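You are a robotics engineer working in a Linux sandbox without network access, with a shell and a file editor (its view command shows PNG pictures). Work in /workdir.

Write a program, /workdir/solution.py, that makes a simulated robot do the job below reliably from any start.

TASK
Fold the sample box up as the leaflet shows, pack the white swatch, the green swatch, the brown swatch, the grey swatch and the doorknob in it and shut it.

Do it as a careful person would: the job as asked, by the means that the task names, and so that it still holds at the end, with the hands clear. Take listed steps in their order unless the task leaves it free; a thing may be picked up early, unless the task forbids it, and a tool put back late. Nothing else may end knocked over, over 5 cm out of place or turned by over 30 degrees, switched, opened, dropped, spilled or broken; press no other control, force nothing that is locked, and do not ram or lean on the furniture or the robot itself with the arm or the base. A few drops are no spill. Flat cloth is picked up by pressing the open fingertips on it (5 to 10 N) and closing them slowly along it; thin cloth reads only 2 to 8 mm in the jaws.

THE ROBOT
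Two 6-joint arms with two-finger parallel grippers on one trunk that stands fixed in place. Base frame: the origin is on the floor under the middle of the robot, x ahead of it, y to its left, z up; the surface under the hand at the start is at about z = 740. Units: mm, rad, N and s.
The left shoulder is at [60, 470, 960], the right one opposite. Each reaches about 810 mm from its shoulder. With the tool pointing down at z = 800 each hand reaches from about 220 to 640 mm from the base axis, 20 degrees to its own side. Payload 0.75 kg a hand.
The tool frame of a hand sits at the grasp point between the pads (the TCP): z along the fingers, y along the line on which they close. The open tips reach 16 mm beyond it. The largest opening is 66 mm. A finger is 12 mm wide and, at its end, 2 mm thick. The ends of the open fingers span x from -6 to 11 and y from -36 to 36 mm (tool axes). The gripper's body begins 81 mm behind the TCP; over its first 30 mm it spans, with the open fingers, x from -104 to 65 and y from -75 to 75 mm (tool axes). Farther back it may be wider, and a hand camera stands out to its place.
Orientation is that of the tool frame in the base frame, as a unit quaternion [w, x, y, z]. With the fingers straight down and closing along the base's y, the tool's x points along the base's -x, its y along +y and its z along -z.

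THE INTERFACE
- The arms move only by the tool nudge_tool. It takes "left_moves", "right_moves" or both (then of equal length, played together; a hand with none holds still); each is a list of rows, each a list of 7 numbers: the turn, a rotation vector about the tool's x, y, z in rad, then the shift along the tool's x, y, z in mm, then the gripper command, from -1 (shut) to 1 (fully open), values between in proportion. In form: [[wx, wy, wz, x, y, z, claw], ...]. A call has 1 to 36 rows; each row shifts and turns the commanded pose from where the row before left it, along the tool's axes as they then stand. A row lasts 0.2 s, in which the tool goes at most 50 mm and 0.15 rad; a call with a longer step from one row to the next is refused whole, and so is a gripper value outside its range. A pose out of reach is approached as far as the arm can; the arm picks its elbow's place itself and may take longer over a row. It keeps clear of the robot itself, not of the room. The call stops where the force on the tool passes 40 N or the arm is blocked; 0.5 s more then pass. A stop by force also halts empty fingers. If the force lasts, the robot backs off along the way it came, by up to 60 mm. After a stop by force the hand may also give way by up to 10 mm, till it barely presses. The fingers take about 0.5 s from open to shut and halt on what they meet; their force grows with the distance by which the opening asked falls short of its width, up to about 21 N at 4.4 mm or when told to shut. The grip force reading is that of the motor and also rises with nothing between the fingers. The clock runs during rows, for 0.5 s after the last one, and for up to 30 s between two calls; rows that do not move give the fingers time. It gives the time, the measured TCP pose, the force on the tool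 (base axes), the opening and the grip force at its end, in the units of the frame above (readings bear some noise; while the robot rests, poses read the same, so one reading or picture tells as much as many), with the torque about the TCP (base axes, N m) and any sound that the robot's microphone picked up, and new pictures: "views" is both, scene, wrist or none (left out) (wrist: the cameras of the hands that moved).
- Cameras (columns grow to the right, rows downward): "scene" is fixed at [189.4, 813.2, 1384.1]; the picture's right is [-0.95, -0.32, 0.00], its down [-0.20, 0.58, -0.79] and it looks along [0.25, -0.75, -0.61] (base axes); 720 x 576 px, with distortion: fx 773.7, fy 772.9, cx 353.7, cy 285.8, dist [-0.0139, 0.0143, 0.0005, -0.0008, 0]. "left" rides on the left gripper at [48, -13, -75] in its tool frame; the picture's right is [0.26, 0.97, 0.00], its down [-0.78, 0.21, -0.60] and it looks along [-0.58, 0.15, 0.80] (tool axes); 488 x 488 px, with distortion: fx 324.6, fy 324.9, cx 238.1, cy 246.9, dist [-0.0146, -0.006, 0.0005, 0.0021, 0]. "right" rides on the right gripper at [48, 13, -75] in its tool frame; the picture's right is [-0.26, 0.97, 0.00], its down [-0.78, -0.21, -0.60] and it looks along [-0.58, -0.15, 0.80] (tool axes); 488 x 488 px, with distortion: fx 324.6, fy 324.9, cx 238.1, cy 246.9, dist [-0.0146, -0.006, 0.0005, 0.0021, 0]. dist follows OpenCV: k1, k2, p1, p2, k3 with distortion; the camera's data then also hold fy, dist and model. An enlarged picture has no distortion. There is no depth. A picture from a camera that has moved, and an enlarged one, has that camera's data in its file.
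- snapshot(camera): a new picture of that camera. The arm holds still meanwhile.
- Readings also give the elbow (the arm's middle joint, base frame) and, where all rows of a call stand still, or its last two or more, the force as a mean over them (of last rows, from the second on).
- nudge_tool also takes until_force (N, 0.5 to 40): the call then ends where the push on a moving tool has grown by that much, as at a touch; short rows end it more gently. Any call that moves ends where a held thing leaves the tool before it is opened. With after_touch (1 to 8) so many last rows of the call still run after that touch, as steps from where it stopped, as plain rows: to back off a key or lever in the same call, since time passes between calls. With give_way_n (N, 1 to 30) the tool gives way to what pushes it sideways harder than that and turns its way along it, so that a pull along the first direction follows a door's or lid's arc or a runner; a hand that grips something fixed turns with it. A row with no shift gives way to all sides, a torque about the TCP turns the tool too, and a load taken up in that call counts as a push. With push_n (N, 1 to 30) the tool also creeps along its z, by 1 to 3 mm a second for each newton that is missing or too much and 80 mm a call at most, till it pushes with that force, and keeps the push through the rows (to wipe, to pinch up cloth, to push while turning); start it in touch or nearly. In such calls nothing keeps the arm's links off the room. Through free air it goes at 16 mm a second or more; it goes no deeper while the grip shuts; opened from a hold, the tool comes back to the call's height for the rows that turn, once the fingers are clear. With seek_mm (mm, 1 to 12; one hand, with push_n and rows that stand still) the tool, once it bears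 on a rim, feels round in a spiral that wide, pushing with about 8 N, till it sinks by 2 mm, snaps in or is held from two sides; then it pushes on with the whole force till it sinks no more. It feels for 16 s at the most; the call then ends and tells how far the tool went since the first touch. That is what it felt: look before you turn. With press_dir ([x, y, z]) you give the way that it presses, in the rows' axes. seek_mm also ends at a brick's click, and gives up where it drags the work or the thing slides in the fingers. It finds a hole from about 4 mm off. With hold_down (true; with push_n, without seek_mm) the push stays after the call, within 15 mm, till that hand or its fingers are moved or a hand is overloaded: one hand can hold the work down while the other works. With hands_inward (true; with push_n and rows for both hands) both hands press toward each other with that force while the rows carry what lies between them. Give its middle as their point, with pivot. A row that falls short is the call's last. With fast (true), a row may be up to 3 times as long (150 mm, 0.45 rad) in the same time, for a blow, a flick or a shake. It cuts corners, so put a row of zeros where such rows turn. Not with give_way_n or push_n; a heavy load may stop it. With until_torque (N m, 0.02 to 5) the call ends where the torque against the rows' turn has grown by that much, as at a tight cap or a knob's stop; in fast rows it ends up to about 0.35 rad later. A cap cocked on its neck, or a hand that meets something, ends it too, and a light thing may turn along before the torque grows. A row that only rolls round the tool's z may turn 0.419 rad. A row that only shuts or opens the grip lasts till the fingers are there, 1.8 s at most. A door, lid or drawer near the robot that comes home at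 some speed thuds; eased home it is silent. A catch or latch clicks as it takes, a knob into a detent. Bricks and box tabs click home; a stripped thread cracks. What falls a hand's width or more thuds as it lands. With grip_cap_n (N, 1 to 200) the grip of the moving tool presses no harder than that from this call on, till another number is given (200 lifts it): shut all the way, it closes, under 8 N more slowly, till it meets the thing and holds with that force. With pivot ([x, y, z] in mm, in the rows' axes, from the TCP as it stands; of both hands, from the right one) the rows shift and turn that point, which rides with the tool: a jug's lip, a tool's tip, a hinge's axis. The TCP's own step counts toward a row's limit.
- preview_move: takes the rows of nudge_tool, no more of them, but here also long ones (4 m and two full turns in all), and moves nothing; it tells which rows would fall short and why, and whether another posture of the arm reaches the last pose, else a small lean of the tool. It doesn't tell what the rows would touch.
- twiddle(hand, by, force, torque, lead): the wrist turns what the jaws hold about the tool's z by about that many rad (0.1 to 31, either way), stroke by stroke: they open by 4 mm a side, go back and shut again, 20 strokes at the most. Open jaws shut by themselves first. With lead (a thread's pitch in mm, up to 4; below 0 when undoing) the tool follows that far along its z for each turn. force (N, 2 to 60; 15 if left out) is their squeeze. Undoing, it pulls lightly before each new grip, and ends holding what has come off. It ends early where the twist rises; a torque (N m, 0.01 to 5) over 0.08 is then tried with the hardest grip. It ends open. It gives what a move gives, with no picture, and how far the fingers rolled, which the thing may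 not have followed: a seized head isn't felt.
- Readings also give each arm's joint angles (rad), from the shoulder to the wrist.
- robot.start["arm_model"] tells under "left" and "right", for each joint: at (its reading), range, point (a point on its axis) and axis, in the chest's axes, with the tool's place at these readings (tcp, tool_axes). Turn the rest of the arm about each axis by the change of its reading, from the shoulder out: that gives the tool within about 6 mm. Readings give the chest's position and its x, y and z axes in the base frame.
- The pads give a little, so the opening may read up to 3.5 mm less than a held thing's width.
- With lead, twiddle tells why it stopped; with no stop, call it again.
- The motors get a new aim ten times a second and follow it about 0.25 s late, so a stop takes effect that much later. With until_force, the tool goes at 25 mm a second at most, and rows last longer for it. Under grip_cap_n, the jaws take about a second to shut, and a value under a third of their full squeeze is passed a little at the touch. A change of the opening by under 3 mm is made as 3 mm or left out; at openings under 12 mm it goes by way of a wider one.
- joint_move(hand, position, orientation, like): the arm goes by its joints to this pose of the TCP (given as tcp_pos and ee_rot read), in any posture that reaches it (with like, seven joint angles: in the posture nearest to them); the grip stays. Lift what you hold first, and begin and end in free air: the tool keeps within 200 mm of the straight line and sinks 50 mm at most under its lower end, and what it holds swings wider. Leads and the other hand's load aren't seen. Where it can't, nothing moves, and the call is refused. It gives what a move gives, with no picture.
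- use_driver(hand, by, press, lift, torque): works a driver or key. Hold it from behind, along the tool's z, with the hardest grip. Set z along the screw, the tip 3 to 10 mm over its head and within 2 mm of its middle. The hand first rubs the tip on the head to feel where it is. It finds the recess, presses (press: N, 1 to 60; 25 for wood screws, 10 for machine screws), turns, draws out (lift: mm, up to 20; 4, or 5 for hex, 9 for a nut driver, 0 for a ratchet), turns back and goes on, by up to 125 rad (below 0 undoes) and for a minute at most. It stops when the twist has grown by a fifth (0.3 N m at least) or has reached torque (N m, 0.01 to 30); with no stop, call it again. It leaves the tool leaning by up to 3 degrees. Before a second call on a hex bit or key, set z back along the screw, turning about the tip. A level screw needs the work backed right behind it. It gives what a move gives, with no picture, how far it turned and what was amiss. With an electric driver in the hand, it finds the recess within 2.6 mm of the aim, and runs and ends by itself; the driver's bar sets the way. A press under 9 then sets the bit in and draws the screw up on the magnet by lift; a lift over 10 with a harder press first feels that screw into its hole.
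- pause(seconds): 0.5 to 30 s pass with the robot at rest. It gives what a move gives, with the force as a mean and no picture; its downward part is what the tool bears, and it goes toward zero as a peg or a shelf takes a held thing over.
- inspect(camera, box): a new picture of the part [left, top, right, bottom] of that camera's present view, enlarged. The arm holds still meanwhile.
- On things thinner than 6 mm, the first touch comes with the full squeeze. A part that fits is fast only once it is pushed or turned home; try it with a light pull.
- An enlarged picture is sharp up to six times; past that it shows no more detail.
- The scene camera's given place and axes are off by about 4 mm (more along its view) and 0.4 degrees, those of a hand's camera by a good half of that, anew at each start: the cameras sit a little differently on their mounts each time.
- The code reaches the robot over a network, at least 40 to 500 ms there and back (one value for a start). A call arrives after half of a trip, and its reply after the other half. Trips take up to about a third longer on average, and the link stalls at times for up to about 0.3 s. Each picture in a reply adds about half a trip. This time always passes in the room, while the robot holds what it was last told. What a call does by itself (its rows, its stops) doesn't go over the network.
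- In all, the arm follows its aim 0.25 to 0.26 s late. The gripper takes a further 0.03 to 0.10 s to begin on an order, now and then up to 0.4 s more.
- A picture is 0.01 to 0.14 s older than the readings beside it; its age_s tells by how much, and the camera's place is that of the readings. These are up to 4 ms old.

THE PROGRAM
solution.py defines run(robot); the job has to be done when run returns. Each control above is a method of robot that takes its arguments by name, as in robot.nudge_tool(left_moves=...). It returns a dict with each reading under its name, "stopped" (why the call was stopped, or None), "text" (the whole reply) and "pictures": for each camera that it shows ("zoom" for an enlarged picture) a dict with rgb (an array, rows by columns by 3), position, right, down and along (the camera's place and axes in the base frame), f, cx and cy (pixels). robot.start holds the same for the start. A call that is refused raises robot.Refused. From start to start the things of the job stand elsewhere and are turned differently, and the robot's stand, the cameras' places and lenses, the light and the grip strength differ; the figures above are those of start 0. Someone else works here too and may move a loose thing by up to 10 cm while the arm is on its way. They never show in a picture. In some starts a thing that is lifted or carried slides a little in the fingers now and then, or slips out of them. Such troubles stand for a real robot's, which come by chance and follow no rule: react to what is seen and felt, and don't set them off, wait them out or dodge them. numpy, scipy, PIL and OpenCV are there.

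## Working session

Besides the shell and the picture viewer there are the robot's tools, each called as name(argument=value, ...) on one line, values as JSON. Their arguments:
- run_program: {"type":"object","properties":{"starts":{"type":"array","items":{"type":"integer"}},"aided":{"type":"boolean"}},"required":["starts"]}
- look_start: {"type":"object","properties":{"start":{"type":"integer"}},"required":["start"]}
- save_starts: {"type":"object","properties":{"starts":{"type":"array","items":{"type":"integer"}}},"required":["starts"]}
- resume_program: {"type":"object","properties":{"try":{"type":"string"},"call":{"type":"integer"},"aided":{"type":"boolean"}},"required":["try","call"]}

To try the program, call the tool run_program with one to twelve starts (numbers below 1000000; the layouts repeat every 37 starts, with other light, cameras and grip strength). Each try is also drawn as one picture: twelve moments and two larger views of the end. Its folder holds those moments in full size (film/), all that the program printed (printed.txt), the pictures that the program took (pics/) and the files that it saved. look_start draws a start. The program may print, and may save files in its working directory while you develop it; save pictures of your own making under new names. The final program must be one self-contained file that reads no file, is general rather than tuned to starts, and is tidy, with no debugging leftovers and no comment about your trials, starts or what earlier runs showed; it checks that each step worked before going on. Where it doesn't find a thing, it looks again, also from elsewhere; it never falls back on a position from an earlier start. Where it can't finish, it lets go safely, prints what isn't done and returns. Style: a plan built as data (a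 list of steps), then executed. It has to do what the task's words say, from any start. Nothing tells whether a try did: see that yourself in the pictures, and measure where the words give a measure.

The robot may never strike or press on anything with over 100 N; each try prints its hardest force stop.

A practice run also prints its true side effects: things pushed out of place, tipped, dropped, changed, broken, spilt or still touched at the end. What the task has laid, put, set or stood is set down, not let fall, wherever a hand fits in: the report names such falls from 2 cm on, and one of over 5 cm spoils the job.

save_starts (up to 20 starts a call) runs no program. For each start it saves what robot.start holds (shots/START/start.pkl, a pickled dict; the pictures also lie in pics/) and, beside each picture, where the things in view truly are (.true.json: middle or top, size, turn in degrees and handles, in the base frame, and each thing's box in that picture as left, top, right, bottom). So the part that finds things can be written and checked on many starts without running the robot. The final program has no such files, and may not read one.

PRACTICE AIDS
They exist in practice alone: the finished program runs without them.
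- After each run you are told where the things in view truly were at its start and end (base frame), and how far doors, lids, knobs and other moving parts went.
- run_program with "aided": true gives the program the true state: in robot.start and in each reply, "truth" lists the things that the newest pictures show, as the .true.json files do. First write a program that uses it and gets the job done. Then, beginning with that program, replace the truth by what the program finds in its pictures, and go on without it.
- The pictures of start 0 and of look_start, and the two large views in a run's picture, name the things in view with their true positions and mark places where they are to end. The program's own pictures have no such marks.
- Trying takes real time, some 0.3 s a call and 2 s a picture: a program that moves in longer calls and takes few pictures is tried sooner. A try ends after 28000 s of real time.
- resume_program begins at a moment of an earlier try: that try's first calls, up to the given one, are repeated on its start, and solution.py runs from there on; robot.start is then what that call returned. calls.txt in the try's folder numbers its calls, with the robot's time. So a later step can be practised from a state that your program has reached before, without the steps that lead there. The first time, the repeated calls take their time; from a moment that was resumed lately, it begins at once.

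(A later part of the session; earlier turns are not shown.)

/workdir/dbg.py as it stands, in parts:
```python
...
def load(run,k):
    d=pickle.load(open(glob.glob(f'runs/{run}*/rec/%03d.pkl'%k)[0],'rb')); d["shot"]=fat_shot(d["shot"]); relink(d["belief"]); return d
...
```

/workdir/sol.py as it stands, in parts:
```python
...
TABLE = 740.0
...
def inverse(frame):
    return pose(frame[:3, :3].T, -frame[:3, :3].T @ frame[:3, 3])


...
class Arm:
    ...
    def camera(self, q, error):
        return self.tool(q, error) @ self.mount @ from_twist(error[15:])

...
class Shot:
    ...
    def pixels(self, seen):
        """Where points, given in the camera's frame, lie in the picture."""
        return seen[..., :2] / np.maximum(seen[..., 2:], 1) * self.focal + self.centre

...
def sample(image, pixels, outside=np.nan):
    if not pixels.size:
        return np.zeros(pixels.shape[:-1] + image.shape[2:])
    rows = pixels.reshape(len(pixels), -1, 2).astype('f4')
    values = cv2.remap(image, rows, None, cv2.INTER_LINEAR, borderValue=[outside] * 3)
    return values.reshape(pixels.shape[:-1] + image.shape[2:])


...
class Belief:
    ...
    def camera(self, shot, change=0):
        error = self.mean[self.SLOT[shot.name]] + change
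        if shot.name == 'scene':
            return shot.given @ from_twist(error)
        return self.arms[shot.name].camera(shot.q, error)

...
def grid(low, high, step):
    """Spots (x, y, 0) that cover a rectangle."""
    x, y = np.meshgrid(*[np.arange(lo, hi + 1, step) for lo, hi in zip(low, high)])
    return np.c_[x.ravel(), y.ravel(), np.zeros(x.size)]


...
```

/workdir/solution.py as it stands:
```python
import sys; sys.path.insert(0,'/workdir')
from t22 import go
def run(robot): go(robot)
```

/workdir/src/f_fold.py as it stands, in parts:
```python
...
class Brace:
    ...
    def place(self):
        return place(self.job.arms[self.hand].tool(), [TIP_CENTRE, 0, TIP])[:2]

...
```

```bash
cd /workdir && cat src/g_lid.py src/h_pack.py src/z_plan.py
```

```text
# ---------------------------------------------------------------------------- the lid

SHUT = {'back': 89.5, 'lid': 89.5, 'tuck': 88, 'near wing': 92, 'far wing': 92}


def on_outside(name, folds, distance, off=CARD / 2):
    """The point v + iz of a flap's outer face, this far from its crease, in the box's frame."""
    box = Box(np.zeros(3), folds)
    return complex(*place(inverse(box.frame) @ box.flap(name), [0, distance, -off])[1:])


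def in_profile(job, point, pointing, facing):
    """Tips at v + iz, the fingers at an angle from straight down towards +v, closing along u."""
    z = np.array([0, np.sin(pointing * DEG), -np.cos(pointing * DEG)])
    return job.box.frame @ tips(aim(z, np.cross([facing, 0, 0], z)), [0, point.real, point.imag])


def spanning(job, rear_tip, front_tip, facing, force=0j, slack=0):
    """A waypoint with the two tips at these points v + iz."""
    across, middle, frame = front_tip - rear_tip, (front_tip + rear_tip) / 2, job.box.frame
    axes = aim([0, across.imag, -across.real], [facing, 0, 0])
    return Way(frame @ tips(axes, [0, middle.real, middle.imag]), abs(across) + slack,
               frame[:3, :3] @ [0, force.real, force.imag])


def hold_front(job, hand):
    """Keeps the box down by the top of its front wall, where the lid has room to come over."""
    def path(facing):
        tool = in_profile(job, 88 + 57.5j, -45, facing)
        return [raised(tool, 50), tool]

    option = job.choose([hand], {(facing,): 0 for facing in FACINGS}, path, 0).option
    job.approach(hand, lambda: path(*option)[0], 0)
    job.land(hand, path(*option)[1], 18)
    job.engaged.add(hand)


def raise_back(job, hand):
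    """Swings the back wall and the lid up by a wing, so that they stay off the table."""
    name = 'near wing'

    def path(facing, slant):
        frames = []
        for angle in np.linspace(job.box.folds['back'], 92, 9):
            box = job.box.folded({'back': angle, name: min(job.box.folds[name], 97)})
            wing, lean = box.flap(name), (slant + 0.12 * angle) * DEG
            z = -wing[:3, 1] * np.cos(lean) + wing[:3, 0] * np.sin(lean)
            frames.append(tips(aim(z, np.cross(wing[:3, 2], z) * facing), place(wing, [-235, 24, 0])))
        return [backed(frames[0], 50), *frames]

    options = {(facing, slant): 0.1 * (45 - slant) for facing in FACINGS for slant in (35, 40, 45)}
    hold_front(job, OTHER[hand])
    option = job.choose([hand], options, path, 20).option
    job.approach(hand, lambda: path(*option)[0], 26)
    _, *frames = path(*option)
    pinch(job, hand, frames[0])
    job.foresee({'back': 33, 'lid': 0}, 5)
    job.move(hand, *frames[1:], step=14)
    job.wait(5)
    job.move(hand, *frames[-2:-6:-1], Way(width=26, rows=3), Way(backed(frames[-5], 70), step=25), step=14)
    job.leave(OTHER[hand], 70)
    job.check(hand)
    if job.box.folds['back'] < 20:
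        raise Trouble('the back wall has not stayed up')


def push_path(job, facing):
    """Shut fingertips stand the back wall up and bring the lid most of the way over."""
    start = job.box.folds['back'], job.box.folds['lid']
    keys = [(*start, 140, 75, 25), (*start, 140, 75, 3), (55, 0, 140, 75, 3), (72, 0, 110, 75, 3),
            (90, 0, 100, 70, 3), (90, 15, 100, 65, 3), (90, 30, 100, 60, 3), (90, 46, 100, 52, 3),
            (90, 64, 100, 48, 3)]
    keys = keys[:2] + [(max(back, start[0]), max(lid, start[1]), *rest) for back, lid, *rest in keys[2:]]
    frames = [in_profile(job, on_outside('lid', {'back': back, 'lid': lid}, distance, off), pointing, facing)
              for back, lid, distance, pointing, off in keys]
    behind = moved(frames[0], job.box.frame[:3, 1] * -80)
    return [raised(behind, 120), behind, *frames]


def tuck_path(job, facing):
    """The jaws span the lid's edge, bend the tuck flap under and lead it in behind the front wall."""
    def astride_edge(lid, tuck, reach, force=0j, slack=0):
        folds = {'back': 90, 'lid': lid, 'tuck': tuck}
        return spanning(job, on_outside('lid', folds, 145), on_outside('tuck', folds, reach), facing, force, slack)

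    def on_lid(lid, slope):
        rear_tip = on_outside('lid', {'back': 90, 'lid': lid}, 152)
        return spanning(job, rear_tip, rear_tip + 34 * turned(-slope), facing, -4j)

    tuck = job.box.folds['tuck']
    above = astride_edge(np.clip(job.box.folds['lid'], 55, 66), tuck, 30, slack=15)
    return [replace(above, tool=backed(above.tool, 50)), astride_edge(66, tuck, 30),
            astride_edge(67, 88, 30, -3 - 1j), astride_edge(69, 106, 30, -6 - 1j),
            astride_edge(75, 106, 27, -5 - 3j), astride_edge(81, 101, 20, -5 - 4j), on_lid(84, 15), on_lid(90, 2)]


def shut_lid(job, pusher):
    """Brings the lid over with its wings inside the walls, and tucks its flap in."""
    hand, options, before = OTHER[pusher], {(facing,): 0 for facing in FACINGS}, dict(job.box.folds)
    hold_front(job, hand)
    job.engaged.discard(hand)
    facing = job.choose([pusher], options, lambda facing: push_path(job, facing), 0).option[0]
    job.engaged.add(hand)
    job.approach(pusher, lambda: push_path(job, facing)[0], 0)
    _, *frames = push_path(job, facing)
    job.move(pusher, *frames[:2], free=True)
    job.engaged.add(pusher)
    ajar = [{'back': 49, 'lid': 22, 'tuck': before['tuck']}]
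    job.foresee({'back': 90, 'lid': 61, 'near wing': 92, 'far wing': 94}, 2.5, ajar)
    job.move(pusher, *frames[2:], step=12)
    job.leave(hand, 8)
    job.move(hand, backed(job.arms[hand].goal(), 70))
    job.belief.loosen(5, 1)
    option = job.choose([hand], options, lambda facing: tuck_path(job, facing), 40).option
    job.move(hand, raised(job.arms[hand].goal(), 70))
    job.approach(hand, lambda: tuck_path(job, *option)[0].tool, tuck_path(job, *option)[0].width)
    _, first, *ways = tuck_path(job, *option)
    job.move(hand, first, step=8)
    job.engaged.add(hand)
    stop, rearward = in_profile(job, -95 + 42j, 53, facing), -job.box.frame[:3, 1]
    job.move(pusher, backed(job.arms[pusher].goal(), 50), raised(moved(stop, 60 * rearward), 60),
             moved(stop, 25 * rearward), Way(stop, step=6), step=20)
    job.move(hand, *ways, step=6)
    job.press(hand, 10)
    job.foresee(SHUT, 2, [*ajar, {'lid': 74}])
    job.move(pusher, backed(stop, 70))
    job.wait(6)
    job.leave(hand, 80)
    job.engaged.clear()
    job.wait(5)
    job.find_box()
    if min(job.box.folds['back'], job.box.folds['lid']) < 84:
        raise Trouble('the lid is not shut')


# ---------------------------------------------------------------------------- carrying the things

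SEARCH_SPOTS = [(x, side * y) for x, y in ((300, 400), (390, 370), (480, 400), (560, 320), (250, 300), (450, 240),
                                            (330, 530), (500, 520), (650, 330), (330, 180), (580, 180))
                for side in (1, -1)]
TABLE_SPOTS = grid((220, -680), (640, 680), 10)
BLANK_AREA = np.array([(side * u, v, 0) for u, v in ((175, 160), (115, 215), (160, -315), (100, -372))
                       for side in (-1, 1)])
FRONT_AREA = np.array([(-90, 290, 0), (90, 290, 0)])
SLOTS = dict(zip(THINGS, [(46, 30, 0), (-46, 30, 0), (-52, -41, 90), (52, -41, 90), (0, -45, 0)]))
GRIP_WIDTHS = {name: (25, 36) if name == KNOB else (44, 54) for name in THINGS}


def bulk(name, spot, fingers=False):
    """Balls that fill a thing, and if asked for also the room that fingers need beside it."""
    if name == KNOB:
        balls = [(0, 0, 9, KNOB_RADIUS + 18 * fingers)]
    else:
        balls = [(x, y, 9, 9) for x in (-30, -10, 10, 30) for y in (-17, 0, 17)]
        balls += [(0, y, 9, 14) for y in (-36, 36) if fingers]
    balls = np.array(balls, float)
    return np.c_[place(on_table(spot), balls[:, :3]), balls[:, 3]]


def grasp_at(spot, in_box, lean, roll=0, turn=0):
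    """The tool's frame round a thing: leaning along it, and for want of reach rolled or turned a little."""
    axes = rot_z(turn * DEG) @ rot_y(lean * DEG) @ rot_x(roll * DEG) @ np.diag([-1, 1, -1])
    height = 3.5 + CARD * in_box + 5 * abs(np.sin(lean * DEG)) + OPEN / 2 * abs(np.sin(roll * DEG))
    return on_table(spot) @ tips(axes, [0, 0, height])


class Job(Rig):
    """The rig, with what is known of the things and of where the table is bare."""

    def __init__(self, robot):
        super().__init__(robot)
        self.things, self.lost_at = {}, []
        self.bare = np.zeros(len(TABLE_SPOTS), bool)

    def others(self, name, fingers=False):
        balls = [bulk(thing.name, thing.spot, fingers) for thing in self.things.values() if thing.name != name]
        return np.vstack([np.zeros((0, 4)), *balls])

    def notice(self, shot):
        """Takes in what a picture shows of the table and of the things that are not yet located."""
        sighting = Sighting(self.belief, shot)
        self.bare |= sighting.under(sighting.cardness, TABLE_SPOTS, np.zeros((1, 3)))[:, 0] < -0.4
        found = sighting.things()
        if self.box.folds['front'] > 80:
            found.update(Sighting(self.belief, shot, True).things(self.box.spot[:2] - 90, self.box.spot[:2] + 90))
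        for name, thing in found.items():
            known = self.things.get(name)
            alone = gap(bulk(name, thing.spot), self.others(name)) > -8
            if alone and (not known or thing.score > known.score and not known.in_box):
                self.things[name] = thing

    def view_table(self, x, y, distance):
        hand = 'left' if y > self.box.spot[1] else 'right'
        with suppress(Trouble):
            self.notice(self.view(hand, np.array([x, y, TABLE]), distance, 0))

    def locate(self, *names):
        """Looks for things: where they were lost, where the scene camera shows them, then all over."""
        def missing():
            return [name for name in names if name not in self.things]

        while missing() and self.lost_at:
            self.view_table(*self.lost_at.pop(), 340)
        if missing():
            for hand in HANDS:
                self.park(hand)
            for name, hint in Sighting(self.belief, self.shot('scene')).things().items():
                if name in missing():
                    self.view_table(*hint.spot[:2], 300)
        for x, y in [self.box.spot[:2] + [0, side] for side in (40, -40) if self.box.folds['front'] > 80] + SEARCH_SPOTS:
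            if missing():
                self.view_table(x, y, 360)
        if missing():
            raise Trouble(f'the {missing()[0]} is nowhere to be seen')

    def confirm(self, hand, name, spot, in_box):
        """Looks from where the hand is whether a thing lies at a spot."""
        thing = Sighting(self.belief, self.shot(hand), in_box).confirm(name, spot)
        if not thing:
            self.things.pop(name, None)
            self.lost_at = [spot[:2]]
            raise Trouble(f'the {name} is not where it was')
        self.things[name] = thing


def choose_carry(job, name, goals, into_box):
    """The hand, the grasp (turn of the thing's frame, lean, roll, turn) and the goal that are easiest."""
    spot, plans = job.things[name].spot, []
    around = np.vstack([standing_card(job.box), job.others(name)])
    easel = max(EASEL_FOOT, spot[0] + 45)
    spins = np.arange(0, 360, 20) if name == KNOB else (0, 180)
    slants = [(0, 0)] if name == KNOB else itertools.product((0, 10, -10), (0, 15, -15))
    grasps = {(spin, roll, turn): 1.2 * abs(roll) + 0.5 * abs(turn) for roll, turn in slants for spin in spins}
    for hand, lean in itertools.product(HANDS, (0, 10, -10, 20, -20, 30, -30, 38, -38, 45, -45)):
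        def pick(spin, roll, turn):
            tool = grasp_at(spot + [0, 0, spin * DEG], False, lean, roll, turn)
            return [backed(tool, 55), tool, raised(tool, 35)]

        def put(*goal):
            tool = grasp_at(goal, into_box, lean)
            return [raised(tool, 68 if into_box else 35), tool]

        if not plans or 0.15 * abs(lean) < min(plans)[0]:
            with suppress(Trouble):
                first = job.choose([hand], grasps, pick, OPEN, card=around, easel=easel)
                last = job.choose([hand], goals, put, GRIP_WIDTHS[name][1], card=around)
                spin, roll, turn = first.option
                plans.append((first.cost + last.cost + 0.15 * abs(lean), hand, (spin, lean, roll, turn), last.option))
    if not plans:
        raise Trouble(f'there is no way to carry the {name}')
    return min(plans)[1:]


def carry(job, name, hand, grasp, goal, into_box):
    """Picks a thing up, carries it low and sets it down at a spot."""
    spin, lean, roll, turn = grasp
    least, most = GRIP_WIDTHS[name]

    def around():
        return grasp_at(job.things[name].spot + [0, 0, spin * DEG], False, lean, roll, turn)

    def still_held():
        if not least < job.width(hand) < most:
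            raise Trouble(f'the {name} is not in the hand')

    job.travel(hand, backed(around(), 125 if job.arms[hand].reaches(backed(around(), 125)) else 55), OPEN)
    job.confirm(hand, name, job.things[name].spot, False)
    job.move(hand, backed(around(), 55), step=20, free=True)
    job.confirm(hand, name, job.things[name].spot, False)
    tool = around()
    job.lost_at = [job.things.pop(name).spot[:2]]
    job.move(hand, backed(tool, 28), tool, step=12, free=True)
    job.move(hand, Way(width=0, rows=3), hold=3)
    still_held()
    job.carrier, job.carried_from = hand, tool
    along, _, _ = twist(tool, job.arms[hand].tool())[3:]
    rise = job.arms[hand].tool()[2, 3] - tool[2, 3] + OPEN / 2 * abs(np.sin(roll * DEG))
    down = raised(grasp_at(goal, into_box, lean) @ pose(at=[along, 0, 0]), rise + along * np.sin(lean * DEG))
    try:
        job.move(hand, raised(tool, 35), step=12)
        still_held()
        job.travel(hand, raised(down, 68 if into_box else 35))
        still_held()
        job.move(hand, raised(down, 10), step=12, free=True)
        job.move(hand, raised(down, -2), step=4)
        still_held()
    finally:
        job.lost_at.append(job.arms[hand].tool()[:2, 3])
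    job.carrier, width = None, job.width(hand) + 9
    job.move(hand, Way(width=width, rows=3))
    job.move(hand, Way(raised(down, 25), step=10), raised(down, 70))
    above = backed(raised(down, 30), 95)
    job.travel(hand, above if job.arms[hand].reaches(above) else raised(down, 70), OPEN)
    job.confirm(hand, name, np.array(goal), into_box)
    job.lost_at = []


def work_area(job):
    """The outline of the part of the table that the blank and the fingers sweep while it is folded."""
    points = [place(job.box.frame, BLANK_AREA), place(on_table(np.multiply(AT_FRONT, [1, 1, DEG])), FRONT_AREA)]
    points += [place(on_table(np.multiply(station, [1, 1, DEG])), BLANK_AREA) for station in STATIONS]
    return cv2.convexHull(np.vstack(points)[:, :2].astype('f4'))[:, 0]


def apart_from(area, name, spot):
    return -max(inside(area, ball[:2]) + ball[3] for ball in bulk(name, spot))


def parking_spots(job, name):
    """Spots on the bare table beside the work area, with what each costs."""
    area, others, side = work_area(job), job.others(name, True), np.sign(job.things[name].spot[1])
    bare, spots = job.bare | (cdist(TABLE_SPOTS, others[:, :3] * [1, 1, 0]).min(1, initial=99) < 15), {}
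    unsure = TABLE_SPOTS[~bare & (TABLE_SPOTS[:, 1] * side > 300)]
    for x, y, _ in grid((270, 340), (570, 620), 15):
        for yaw in (0,) if name == KNOB else np.arange(0, 180, 45) * DEG:
            spot = (x, side * y, yaw)
            if inside(area, spot[:2]) < -20 and apart_from(area, name, spot) > 14:
                free = gap(bulk(name, spot, True), others)
                if free > 0 and gap(bulk(name, spot), np.c_[unsure + [0, 0, TABLE + 9], 0 * unsure[:, 0]]) > 8:
                    for spin in np.arange(0, 360, 45 if name == KNOB else 180) * DEG:
                        spots[x, side * y, yaw + spin] = 0.02 * abs(x - 400) + 0.03 * y + 0.2 * max(25 - free, 0)
    return dict(sorted(spots.items(), key=lambda entry: entry[1])[:300])


def set_aside(job, name):
    """Carries a thing to a free spot beside the work area."""
    side = np.sign(job.things[name].spot[1])
    for x in (330, 430, 530, None):
        spots = parking_spots(job, name)
        if len(spots) > 100 or x is None:
            break
        job.view_table(x, side * 470, 380)
    carry(job, name, *choose_carry(job, name, spots, False), False)


def make_way(job, name):
    job.locate(*THINGS)
    if apart_from(work_area(job), name, job.things[name].spot) < 6:
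        set_aside(job, name)


def places_in_box(job, name):
    """Free spots on the box's floor, with what each costs; the thing's own slot costs least."""
    box, others, spots = job.box, job.others(name), {}
    spare = [(u, v, yaw) for u, v, _ in grid((-78, -60), (78, 60), 12) for yaw in (0, 90)]
    for u, v, yaw in [SLOTS[name]] + spare:
        spot = np.r_[place(box.frame, [u, v, 0])[:2], box.spot[2] + yaw * DEG]
        reach = np.abs(place(inverse(box.frame), bulk(name, spot)[:, :3]) + [0, 2, 0])[:, :2].max(0)
        if (reach + (KNOB_RADIUS if name == KNOB else 9) < [100, 81]).all() and gap(bulk(name, spot), others) > 2:
            for spin in np.arange(0, 360, 30 if name == KNOB else 180) * DEG:
                spots[(*spot[:2], spot[2] + spin)] = 0 if (u, v, yaw) == SLOTS[name] else 40
    return spots


def pack(job, name):
    """Lays a thing on the box's floor, by way of a nearer spot if one grasp cannot do it."""
    job.locate(name)
    if job.things[name].in_box:
        return
    try:
        plan = choose_carry(job, name, places_in_box(job, name), True)
    except Trouble:
        set_aside(job, name)
        plan = choose_carry(job, name, places_in_box(job, name), True)
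    carry(job, name, *plan, True)
    job.check(plan[0])


# ---------------------------------------------------------------------------- getting ready

GAUGING_VIEWS = [((0, 60), 330, 0, 10), ((-100, 90), 230, -90, 0), ((100, 90), 250, 90, 25),
                 ((-30, 130), 200, 0, 25)]


def gauge(job):
    """Finds the blank, and from pictures of it how far the arms and the cameras are off."""
    belief, shots = job.belief, []

    def take_in(shot):
        lost = belief.spread(belief.SPOT.start) > 20
        belief.see(shot, search=(160, 50) if lost else (50, 12))
        shots.append(shot)

    belief.forget()
    take_in(job.shot('scene'))
    for hand in HANDS:
        for (u, v), distance, roll, tilt in GAUGING_VIEWS:
            u, v, roll = (u, v, roll) if hand == 'left' else (u, -110 - v, -roll)
            take_in(job.view(hand, place(job.box.frame, [u, v, 0]), distance, roll, tilt))
        job.park(hand)
    belief.forget()
    for hand in HANDS:
        belief.see_fingertips(hand, [shot for shot in shots if shot.name == hand])
    fitting = [shot.name for shot in shots if belief.see(shot)]
    if any(fitting.count(hand) < len(GAUGING_VIEWS) - 1 for hand in HANDS):
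        raise Trouble('the pictures of the blank do not agree')
    belief.gauged = True


# ---------------------------------------------------------------------------- the plan

# Stations (x, y, yaw in degrees) to which the box is slid, so that each fold is within easy reach.
AT_NEAR_SIDE, AT_FAR_SIDE, AT_BACK, AT_FRONT = (420, 80, 0), (395, 70, 10), (400, -13, 0), (390, 55, 0)
AT_NEAR_WING, AT_FAR_WING = (437, 40, 0), (405, 40, 0)
STATIONS = (AT_NEAR_SIDE, AT_FAR_SIDE, AT_BACK, AT_FRONT, AT_NEAR_WING, AT_FAR_WING)
ON_LID, ON_FRONT = [(0, -200), (0, -240), (-40, -200)], [(0, 170), (0, 115), (-40, 170)]
ATTEMPTS = 5

Step = namedtuple('Step', 'title action arguments station done', defaults=((), None, None))

PLAN = [
    Step('find the blank and gauge the arms', gauge),
    *[Step(f'see that the {name} is out of the way', make_way, (name,)) for name in THINGS],
    Step('raise the first side wall', first_side),
    Step('raise the near side wall', crease_flap, ('near side',), AT_NEAR_SIDE, creased),
    Step('raise the far side wall', crease_flap, ('far side',), AT_FAR_SIDE, creased),
    Step('turn in the far front ear', turn_ear, ('far front ear', 'left', 132, ON_LID), AT_FAR_SIDE),
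    Step('turn in the near front ear', turn_ear, ('near front ear', 'left', 132, ON_LID), AT_FAR_SIDE),
    Step('turn in the far back ear', turn_ear, ('far back ear', 'right', 155, ON_FRONT), AT_BACK),
    Step('turn in the near back ear', turn_ear, ('near back ear', 'right', 155, ON_FRONT), AT_BACK),
    Step('crease the top of the front wall', crease_flap, ('top',), AT_FRONT, creased),
    Step('raise the front wall and lock it over the ears', roll_front, ('left',), AT_FRONT),
    Step('fold in the far wing', crease_flap, ('far wing',), AT_FAR_WING, creased),
    Step('fold in the near wing', crease_flap, ('near wing',), AT_NEAR_WING, creased),
    Step('fold in the tuck flap', crease_flap, ('tuck',), AT_NEAR_WING, creased),
    Step('raise the back wall and the lid', raise_back, ('right',), AT_BACK),
    *[Step(f'pack the {name}', pack, (name,), AT_BACK) for name in THINGS],
    Step('shut the lid', shut_lid, ('right',), AT_BACK),
]


def carry_out(job, step):
    """Does a step, and tells whether it worked; after trouble it lets go, looks again and repeats it."""
    for attempt in range(ATTEMPTS):
        try:
            if attempt and job.belief.gauged:
                job.find_box()
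            if step.done and step.done(job, step.arguments[0]):
                return True
            if step.station:
                bring_box(job, step.station)
            step.action(job, *step.arguments)
            return True
        except (Trouble, job.robot.Refused) as trouble:
            print(f'Trying to {step.title}: {trouble}.')
            with suppress(Trouble, job.robot.Refused):
                job.let_go()
    return False


def run(robot):
    job = Job(robot)
    left_over = list(itertools.dropwhile(lambda step: carry_out(job, step), PLAN))
    for hand in HANDS:
        with suppress(Trouble, robot.Refused):
            job.park(hand)
    if left_over:
        print('Not done:', '; '.join(step.title for step in left_over))
    else:
        print('The box is folded, packed and shut.')
```

```bash
cd /workdir && ls shots | wc -l && ls shots | tr '\n' ' ' && ls runs | tail -20 && cat dbg.py && cat harness.py && cat dev.sh && cat t22.py
```

```text
40
0 1 10 11 12 13 14 15 16 17 18 19 2 20 21 22 23 24 25 26 27 28 29 3 30 31 32 33 34 35 36 37 38 39 4 5 6 7 8 9 066_start5
067_start5
068_start100
068_start101
068_start102
068_start103
068_start104
068_start105
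068_start106
068_start107
068_start108
068_start109
068_start110
068_start111
069_start100
069_start104
070_start103
070_start105
070_start106
070_start110
from sol import *
import json,pickle,glob
np.set_printoptions(precision=1,suppress=True,linewidth=200)
def overlay(B,shot,change=None,gain=1):
    change=np.zeros(9+len(HINGES)) if change is None else change
    cam,box=B.camera(shot)@from_twist(change),B.box(change[6:])
    mask,pts,nrm,own,tol=outline_of(box,shot,cam)
    im=np.clip(shot.rgb*gain,0,255).astype('u1').copy()
    c=np.nan_to_num(np.clip(B.cardness(shot),-1.5,1.5)); im2=np.dstack([128+c*80,128-c*80,128+0*c]).astype('u1').copy()
    for p in shot.pixels(pts):
        if np.isfinite(p).all() and abs(p).max()<5000:
            for I in (im,im2): cv2.circle(I,tuple(np.round(p).astype(int)),1,(255,255,255) if I is im2 else (255,0,255),-1)
    return im,im2
def sheet(ims,cols,w,name='/tmp/a.png'):
    ims=[cv2.resize(i,(w,int(w*i.shape[0]/i.shape[1])),interpolation=cv2.INTER_AREA) for i in ims]; H=max(i.shape[0] for i in ims)
    ims=[np.pad(i,((0,H-i.shape[0]),(0,0),(0,0))) for i in ims]
    while len(ims)%cols: ims.append(ims[0]*0)
    cv2.imwrite(name,np.vstack([np.hstack(ims[k:k+cols]) for k in range(0,len(ims),cols)])[...,::-1])
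def start(s):
    st=pickle.load(open(f'shots/{s}/start.pkl','rb')); tr={}
    for f in glob.glob(f'shots/{s}/pics/*.true.json'):
        j=json.load(open(f)); j=j if isinstance(j,list) else j.get('things',j)
        for t in j: tr[t['name']]=t
    return st,tr
from harness import fat_shot
from harness import relink
def load(run,k):
    d=pickle.load(open(glob.glob(f'runs/{run}*/rec/%03d.pkl'%k)[0],'rb')); d["shot"]=fat_shot(d["shot"]); relink(d["belief"]); return d
def refit(d):
    B=d['belief']; ok=B.see(d['shot'],*d['extra']) if d['kind']=='see' else None; return ok
def show(run,ks,cols=6,w=330,both=True):
    out=[]
    for k in ks:
        d=load(run,k); ok=refit(d); a,b=overlay(d['belief'],d['shot']); cv2.putText(a,f'{k} {ok}',(5,25),0,.9,(255,255,0),2); out+=[a,b] if both else [a]
    sheet(out,cols,w)
"""dev hooks round sol.py: logging against truth, recording, resume"""
import sol,pickle,copy,time,os,glob,sys,traceback
from sol import *
np.set_printoptions(precision=1,suppress=True,linewidth=200)
TRUE={'right side':'near side','left side':'far side','right front ear':'near front ear','left front ear':'far front ear','right back ear':'near back ear','left back ear':'far back ear','front wall':'front','wall top':'top','inner wall':'inner','back wall':'back','lid':'lid','right lid wing':'near wing','left lid wing':'far wing','lid flap':'tuck'}
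SH={'near side':'nS','far side':'fS','near front ear':'nFE','far front ear':'fFE','near back ear':'nBE','far back ear':'fBE','front':'F','top':'T','inner':'I','back':'B','lid':'L','near wing':'nW','far wing':'fW','tuck':'LF'}
class Spy:
    def __init__(s,robot): s.robot,s.start,s.Refused,s.truth,s.fresh,s.calls,s.clock=robot,robot.start,robot.Refused,{},{},0,robot.start['clock']; s.note(robot.start)
    def note(s,r):
        s.fresh={t['name']:t for t in r.get('truth',[])}; s.truth.update(s.fresh); s.last=r; s.clock=r.get('clock',s.clock)
        if r.get('stopped'): log('   ! stop:',r['stopped'][:110])
        for l in r['text'].split('\n'):
            if l.startswith('heard'): log('   !',l[:90])
    def __getattr__(s,n):
        def call(**k):
            try: r=getattr(s.robot,n)(**k)
            except s.Refused as e: log('   ! refused',e); raise
            s.calls+=1; s.note(r); return r
        return call
    def spot(s):
        b=s.truth.get('sample box'); return None if b is None else np.array([*b['centre'][:2],(b['yaw']%360-180)*DEG])
    def folds(s,fresh=True):
        T=s.fresh if fresh else s.truth; return {n:T['sample box '+k]['now'] for k,n in TRUE.items() if 'sample box '+k in T}
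    def brief(s,fresh=True):
        b=s.spot(); return '' if b is None else 'box(%.0f,%.0f,%.0f,t%s) '%(b[0],b[1],b[2]/DEG,s.truth['sample box']['tilt'])+' '.join('%s=%.0f'%(SH[n],a) for n,a in s.folds(fresh).items() if abs(a)>1.5)
    def thing(s,n):
        t=s.truth.get(n); return '' if t is None else '%s(%.0f,%.0f,%.0f y%s t%s)%s'%(n[:5],*t['centre'],t.get('yaw'),t.get('tilt'),'' if n in s.fresh else '?')
LOG=[]; SPY=[None]; REC=[]
def log(*a):
    LOG.append(' '.join(str(x) for x in a))
    with open('log.txt','a') as f: f.write(LOG[-1]+'\n')
def lean_shot(sh):
    c=copy.copy(sh); c.rgb=cv2.imencode('.png',np.clip(sh.rgb+.5,0,255).astype('u1'))[1]; c.redness=cv2.imencode('.png',np.isnan(sh.redness).astype('u1'))[1]; return c
def fat_shot(c):
    sh=copy.copy(c); rgb,m=(c.rgb,c.redness) if c.rgb.ndim==3 else (cv2.imdecode(c.rgb,1),cv2.imdecode(c.redness,0)>0)
    sh.rgb=rgb.astype('f4'); soft=cv2.GaussianBlur(sh.rgb,(0,0),.8); sh.redness=(soft[...,0]-soft[...,1])/(soft.sum(-1)+20); sh.redness[m]=np.nan; return sh
def relink(B):
    for h,a in B.arms.items(): a.error=B.mean[B.SLOT[h]]
    return B
def record(kind,belief,shot,extra=None):
    os.makedirs('rec',exist_ok=True); spy=SPY[0]
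    pickle.dump(dict(kind=kind,belief=belief,shot=lean_shot(shot),truth=dict(spy.truth),fresh=list(spy.fresh),extra=extra,call=spy.calls),open('rec/%03d.pkl'%len(REC),'wb')); REC.append(kind); return len(REC)-1
def where(depth=2):
    f=sys._getframe(depth); out=[]
    while f and len(out)<2:
        if f.f_code.co_filename.endswith('sol.py'): out.append('%s:%d'%(f.f_code.co_name,f.f_lineno))
        f=f.f_back
    return '<'.join(out)
see0,fit0,move0,wait0,choose0,things0,confirm0,init0,carry_out0,cc0=Belief.see,Belief.fit,Rig.move,Rig.wait,Rig.choose,Sighting.things,Sighting.confirm,Sighting.__init__,sol.carry_out,sol.choose_carry; FITS=[]
def fit(s,*a): FITS.append(fit0(s,*a)); return FITS[-1]
def see(s,shot,guesses=(),search=None):
    spy=SPY[0]
    if spy is None: return see0(s,shot,guesses,search)
    k=record('see',s,shot,(guesses,search)); FITS.clear(); ok=see0(s,shot,guesses,search); f=max(FITS,key=lambda f:f.cover); b=s.box(); t=spy.spot()
    bad=' '.join('%s %.0f/%.0f~%.0f'%(SH[n],b.folds[n],a,s.spread(s.FOLD[n])) for n,a in spy.folds().items() if abs(a-b.folds[n])>2.5)
    if t is None: bad='belief(%s) '%(b.spot*[1,1,1/DEG]).round()+' '.join('%s=%.0f'%(SH[n],a) for n,a in b.folds.items() if abs(a)>2)
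    log('    see#%d %s %s n%d w%d%s'%(k,shot.name[0],{True:'ok',False:'NO',None:'none'}[ok],f.matched,f.wrong,' GUESS' if f.guess.any() else ''),'' if t is None else (b.spot-t)*[1,1,1/DEG],bad); return ok
LASTB=['']; FINE=open('/workdir/fine.txt').read().split()
def status(s,hand):
    spy=SPY[0]; a=s.arms[hand]; F=inverse(s.box.frame); tip=place(F@a.tool(),[TIP_CENTRE,0,TIP]); err=tip-place(F@a.goal(),[TIP_CENTRE,0,TIP]); b=spy.brief(); show=b!=LASTB[0]; LASTB[0]=b
    return '%s c%d tip%s e%s w%.1f f%s %s %s'%(hand[0],spy.calls,tip.round(),err.round(),s.width(hand),np.round(s.reply[hand+'_ft_force']),b if show else '',spy.thing(CUR[0]) if CUR[0] in THINGS else '')
def move(s,hand,*ways,**k):
    if SPY[0] is None: return move0(s,hand,*ways,**k)
    if sys._getframe(1).f_code.co_name in FINE and len(ways)>1:
        for w in ways: move0(s,hand,w,**{**k,'hold':0}); log('     .',status(s,hand),status(s,OTHER[hand]).split(' f[')[0])
        return
    try: move0(s,hand,*ways,**k)
    finally: log('  ',where(),status(s,hand))
def wait(s,t):
    wait0(s,t)
    if SPY[0]: b=SPY[0].brief(); log('   wait',t,'c%d'%SPY[0].calls,'w%.1f %.1f'%(s.width('left'),s.width('right')),b if b!=LASTB[0] else ''); LASTB[0]=b
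def choose(s,*a,**k):
    c=choose0(s,*a,**k)
    if SPY[0] and 'choose_carry' not in where(): log('   choice',where(),c.hand[0],tuple(x if isinstance(x,str) else round(float(x)) for x in c.option),'c%.0f'%c.cost)
    return c
def choose_carry(job,name,goals,into):
    r=cc0(job,name,goals,into)
    if SPY[0]: log('   carry',name,r[0],tuple(int(x) for x in r[1]),(np.array(r[2])*[1,1,1/DEG]).round())
    return r
def init(s,belief,shot,in_box=False): init0(s,belief,shot,in_box); s.belief=belief
def told(t):
    tr=SPY[0].truth.get(t.name); d=t.spot[:2] if tr is None else t.spot[:2]-tr['centre'][:2]
    return '%s%s s%.2f d%s%s'%(t.name[:5],'(box)' if t.in_box else '',t.score,d.round(1),'' if tr is None or t.name==KNOB else ' y%.0f'%wrap(t.spot[2]/DEG-tr['yaw'],180))
def things(s,*a):
    r=things0(s,*a)
    if SPY[0]: log('    things#%d %s'%(record('things',s.belief,s.shot,(s.in_box,a)),s.shot.name[0]),'; '.join(map(told,r.values())))
    return r
def confirm(s,name,spot):
    r=confirm0(s,name,spot)
    if SPY[0]: log('    confirm#%d %s'%(record('confirm',s.belief,s.shot,(s.in_box,name,spot)),s.shot.name[0]),told(r) if r else 'NOT '+name+' %s'%spot[:2].round()+SPY[0].thing(name))
    return r
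CUR=['']; STOP=[99]; BASE=[0]; LIMIT=[99]; TROUBLES=[]
def carry_out(job,step):
    spy=SPY[0]; i=[x.title for x in PLAN].index(step.title); CUR[0]=step.arguments[0] if step.arguments else ''
    os.makedirs('state',exist_ok=True); r,rep=job.robot,job.reply; job.robot=None; job.reply={k:v for k,v in rep.items() if k!='pictures'}
    pickle.dump(dict(job=job,i=i,calls=spy.calls,truth=spy.truth),open('state/%02d_%.1f_%.1f.pkl'%(i,spy.clock,rep['left_tcp_pos'][0]),'wb')); job.robot,job.reply=r,rep
    if i>=STOP[0]: raise SystemExit
    log('== %d %s t%.0f c%d'%(i,step.title,spy.clock,spy.calls),spy.brief(False))
    return carry_out0(job,step)
def say(*a):
    e=sys.exc_info()[1]; msg=' '.join(map(str,a)); log('!!!',msg,'<'.join('%s:%d'%(f.name,f.lineno) for f in traceback.extract_tb(e.__traceback__)[::-1] if f.filename.endswith('sol.py')) if e else '', 'c%d'%SPY[0].calls); print(msg[:150])
    TROUBLES.append(msg)
    if len(TROUBLES)>LIMIT[0]: raise SystemExit
Belief.see,Belief.fit,Rig.move,Rig.wait,Rig.choose,Sighting.things,Sighting.confirm,Sighting.__init__,sol.carry_out,sol.choose_carry,sol.print=see,fit,move,wait,choose,things,confirm,init,carry_out,choose_carry,say
def go(robot,stop=99,limit=99):
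    """the whole plan, or from the step whose saved state matches robot.start"""
    spy=SPY[0]=Spy(robot); STOP[0]=stop; LIMIT[0]=limit; t0=time.time(); open('sol_used.py','w').write(open('/workdir/sol.py').read())
    try:
        if spy.clock<1: sol.run(spy)
        else:
            def miss(f): _,t,x=map(float,os.path.basename(f)[:-4].split('_')); return abs(t-spy.clock)/10+abs(x-robot.start['left_tcp_pos'][0])
            f=min(sorted(glob.glob('/workdir/runs/*/state/*.pkl')),key=miss); log('resuming',f,miss(f)); d=pickle.load(open(f,'rb'))
            job=d['job']; relink(job.belief); job.robot=spy; spy.calls=d['calls']; spy.truth={**d['truth'],**spy.truth}
            Job.__init__=lambda s,r:s.__dict__.update(job.__dict__); sol.PLAN=PLAN[d['i']:]; sol.run(spy)
    except SystemExit: pass
    except Exception: log(traceback.format_exc()); print(traceback.format_exc()[-200:])
    log('== end t%.0f c%d real %.0f'%(spy.clock,spy.calls,time.time()-t0),spy.brief(False),*[spy.thing(n) for n in THINGS])
# usage: dev.sh stop limit
python3 build.py && cat > solution.py <<F
import sys; sys.path.insert(0,'/workdir')
from harness import go
def run(robot): go(robot,${1:-99},${2:-99})
F
import harness,sol
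from sol import *
def top(job):
    _, hand, stance, balls = choose_crease(job, 'top')
    job.approach(hand, lambda: crease_path(job, 'top', stance)[0], OPEN)
    stroke(job,hand,'top',stance); stroke(job,hand,'top',stance)
def go(robot):
    sol.PLAN[1:]=[Step('crease the top',top)]
    harness.go(robot,99,0)
```

```bash
cd /workdir && cat > c1.py <<'EOF'
from dbg import *
import glob
# initial grey: from table grid in first shots
def first(run):
    out={}
    for k in range(12):
        try: d=load(run,k)
        except Exception: break
        if d['kind']!='see': continue
        sh=d['shot']
        if sh.name in out: continue
        B=d['belief']
        pts=grid((260,-450),(600,450),10)+[0,0,TABLE]
        seen=place(inverse(B.camera(sh)),pts); r=sample(sh.redness,sh.pixels(seen[seen[:,2]>30])); r=r[np.isfinite(r)]
        out[sh.name]=(len(r),np.percentile(r,[5,10,25,50,75,85,92]))
    last=sorted(glob.glob(f'runs/{run}*/rec/*.pkl'))[-1]
    g=pickle.load(open(last,'rb'))['belief'].grey
    for n,(c,p) in out.items(): print(run,n[0],c,(p*1000).round().astype(int),'mid',int(500*(p[1]+p[5])),'learned',int(g[n]*1000))
for s in range(100,112): first(f'068_start{s}')
EOF
python3 c1.py
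```

```text
068_start100 s 2938 [-43 -40 -33  43  46  47  48] mid 3 learned 3
068_start100 l 771 [-56 -53  21  27  28  28  28] mid -12 learned -12
068_start100 r 837 [-37 -33  44  47  48  49  50] mid 8 learned 1
068_start101 s 2069 [-43 -41 -32 -23  44  46  47] mid 2 learned 10
068_start101 l 1032 [-35 -33 -27  45  47  48  48] mid 7 learned 10
068_start101 r 1856 [-49 -48 -42  39  43  43  44] mid -2 learned -1
068_start102 s 2032 [-45 -43 -39  37  48  49  50] mid 2 learned 4
068_start102 l 1067 [-40 -37 -31  46  48  48  49] mid 5 learned 7
068_start102 r 1278 [-49 -47  14  38  39  40  40] mid -3 learned 1
068_start103 s 2740 [-37 -31  -7  39  43  44  45] mid 6 learned 12
068_start103 l 1101 [-53 -51  25  29  30  31  32] mid -9 learned -12
068_start103 r 873 [-34 -15  48  50  52  52  53] mid 18 learned 10
068_start104 s 2009 [-51 -48 -41 -17  38  39  39] mid -4 learned 0
068_start104 l 1047 [-44 -41  38  40  42  42  43] mid 0 learned -1
068_start104 r 668 [-35 -31  43  45  47  47  48] mid 8 learned -3
068_start105 s 2175 [-46 -44 -41 -34  43  44  45] mid 0 learned 3
068_start105 l 1220 [-43 -41 -35  42  43  44  44] mid 1 learned 4
068_start105 r 1130 [-42 -39 -33  47  49  49  50] mid 5 learned 8
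068_start106 s 3185 [-46 -44 -38 -21  37  38  38] mid -3 learned 1
068_start106 l 1082 [-54 -52 -48  28  30  30  31] mid -10 learned -5
068_start106 r 1430 [-58 -56 -49  28  30  31  31] mid -12 learned -11
068_start107 s 2791 [-52 -50 -44  34  37  38  39] mid -5 learned -4
068_start107 l 1328 [-55 -52 -36  28  31  32  33] mid -10 learned -10
068_start107 r 1045 [-61 -59 -51  24  26  27  27] mid -16 learned -15
068_start108 s 1943 [-58 -55 -50 -33  31  32  32] mid -11 learned -3
068_start108 l 823 [ 2  5 91 94 96 96 97] mid 50 learned 0
068_start108 r 837 [-60 -54  21  24  25  26  27] mid -14 learned -16
068_start109 s 2185 [-45 -42 -38  21  41  42  43] mid 0 learned 2
068_start109 l 1344 [-40 -39 -32  43  45  46  46] mid 3 learned 9
068_start109 r 896 [-40 -34  47  48  49  50  50] mid 7 learned 6
068_start110 s 2219 [-40 -38 -33 -20  52  54  56] mid 8 learned 12
068_start110 l 1178 [-30 -26   5  56  59  60  62] mid 17 learned 14
068_start110 r 957 [-32 -29  52  54  56  57  58] mid 14 learned 15
068_start111 s 2391 [-42 -40 -36  36  50  51  52] mid 5 learned 4
068_start111 l 1066 [-50 -48 -41  31  34  35  37] mid -6 learned -4
068_start111 r 1426 [-46 -44 -37  41  43  44  44] mid 0 learned -5
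```

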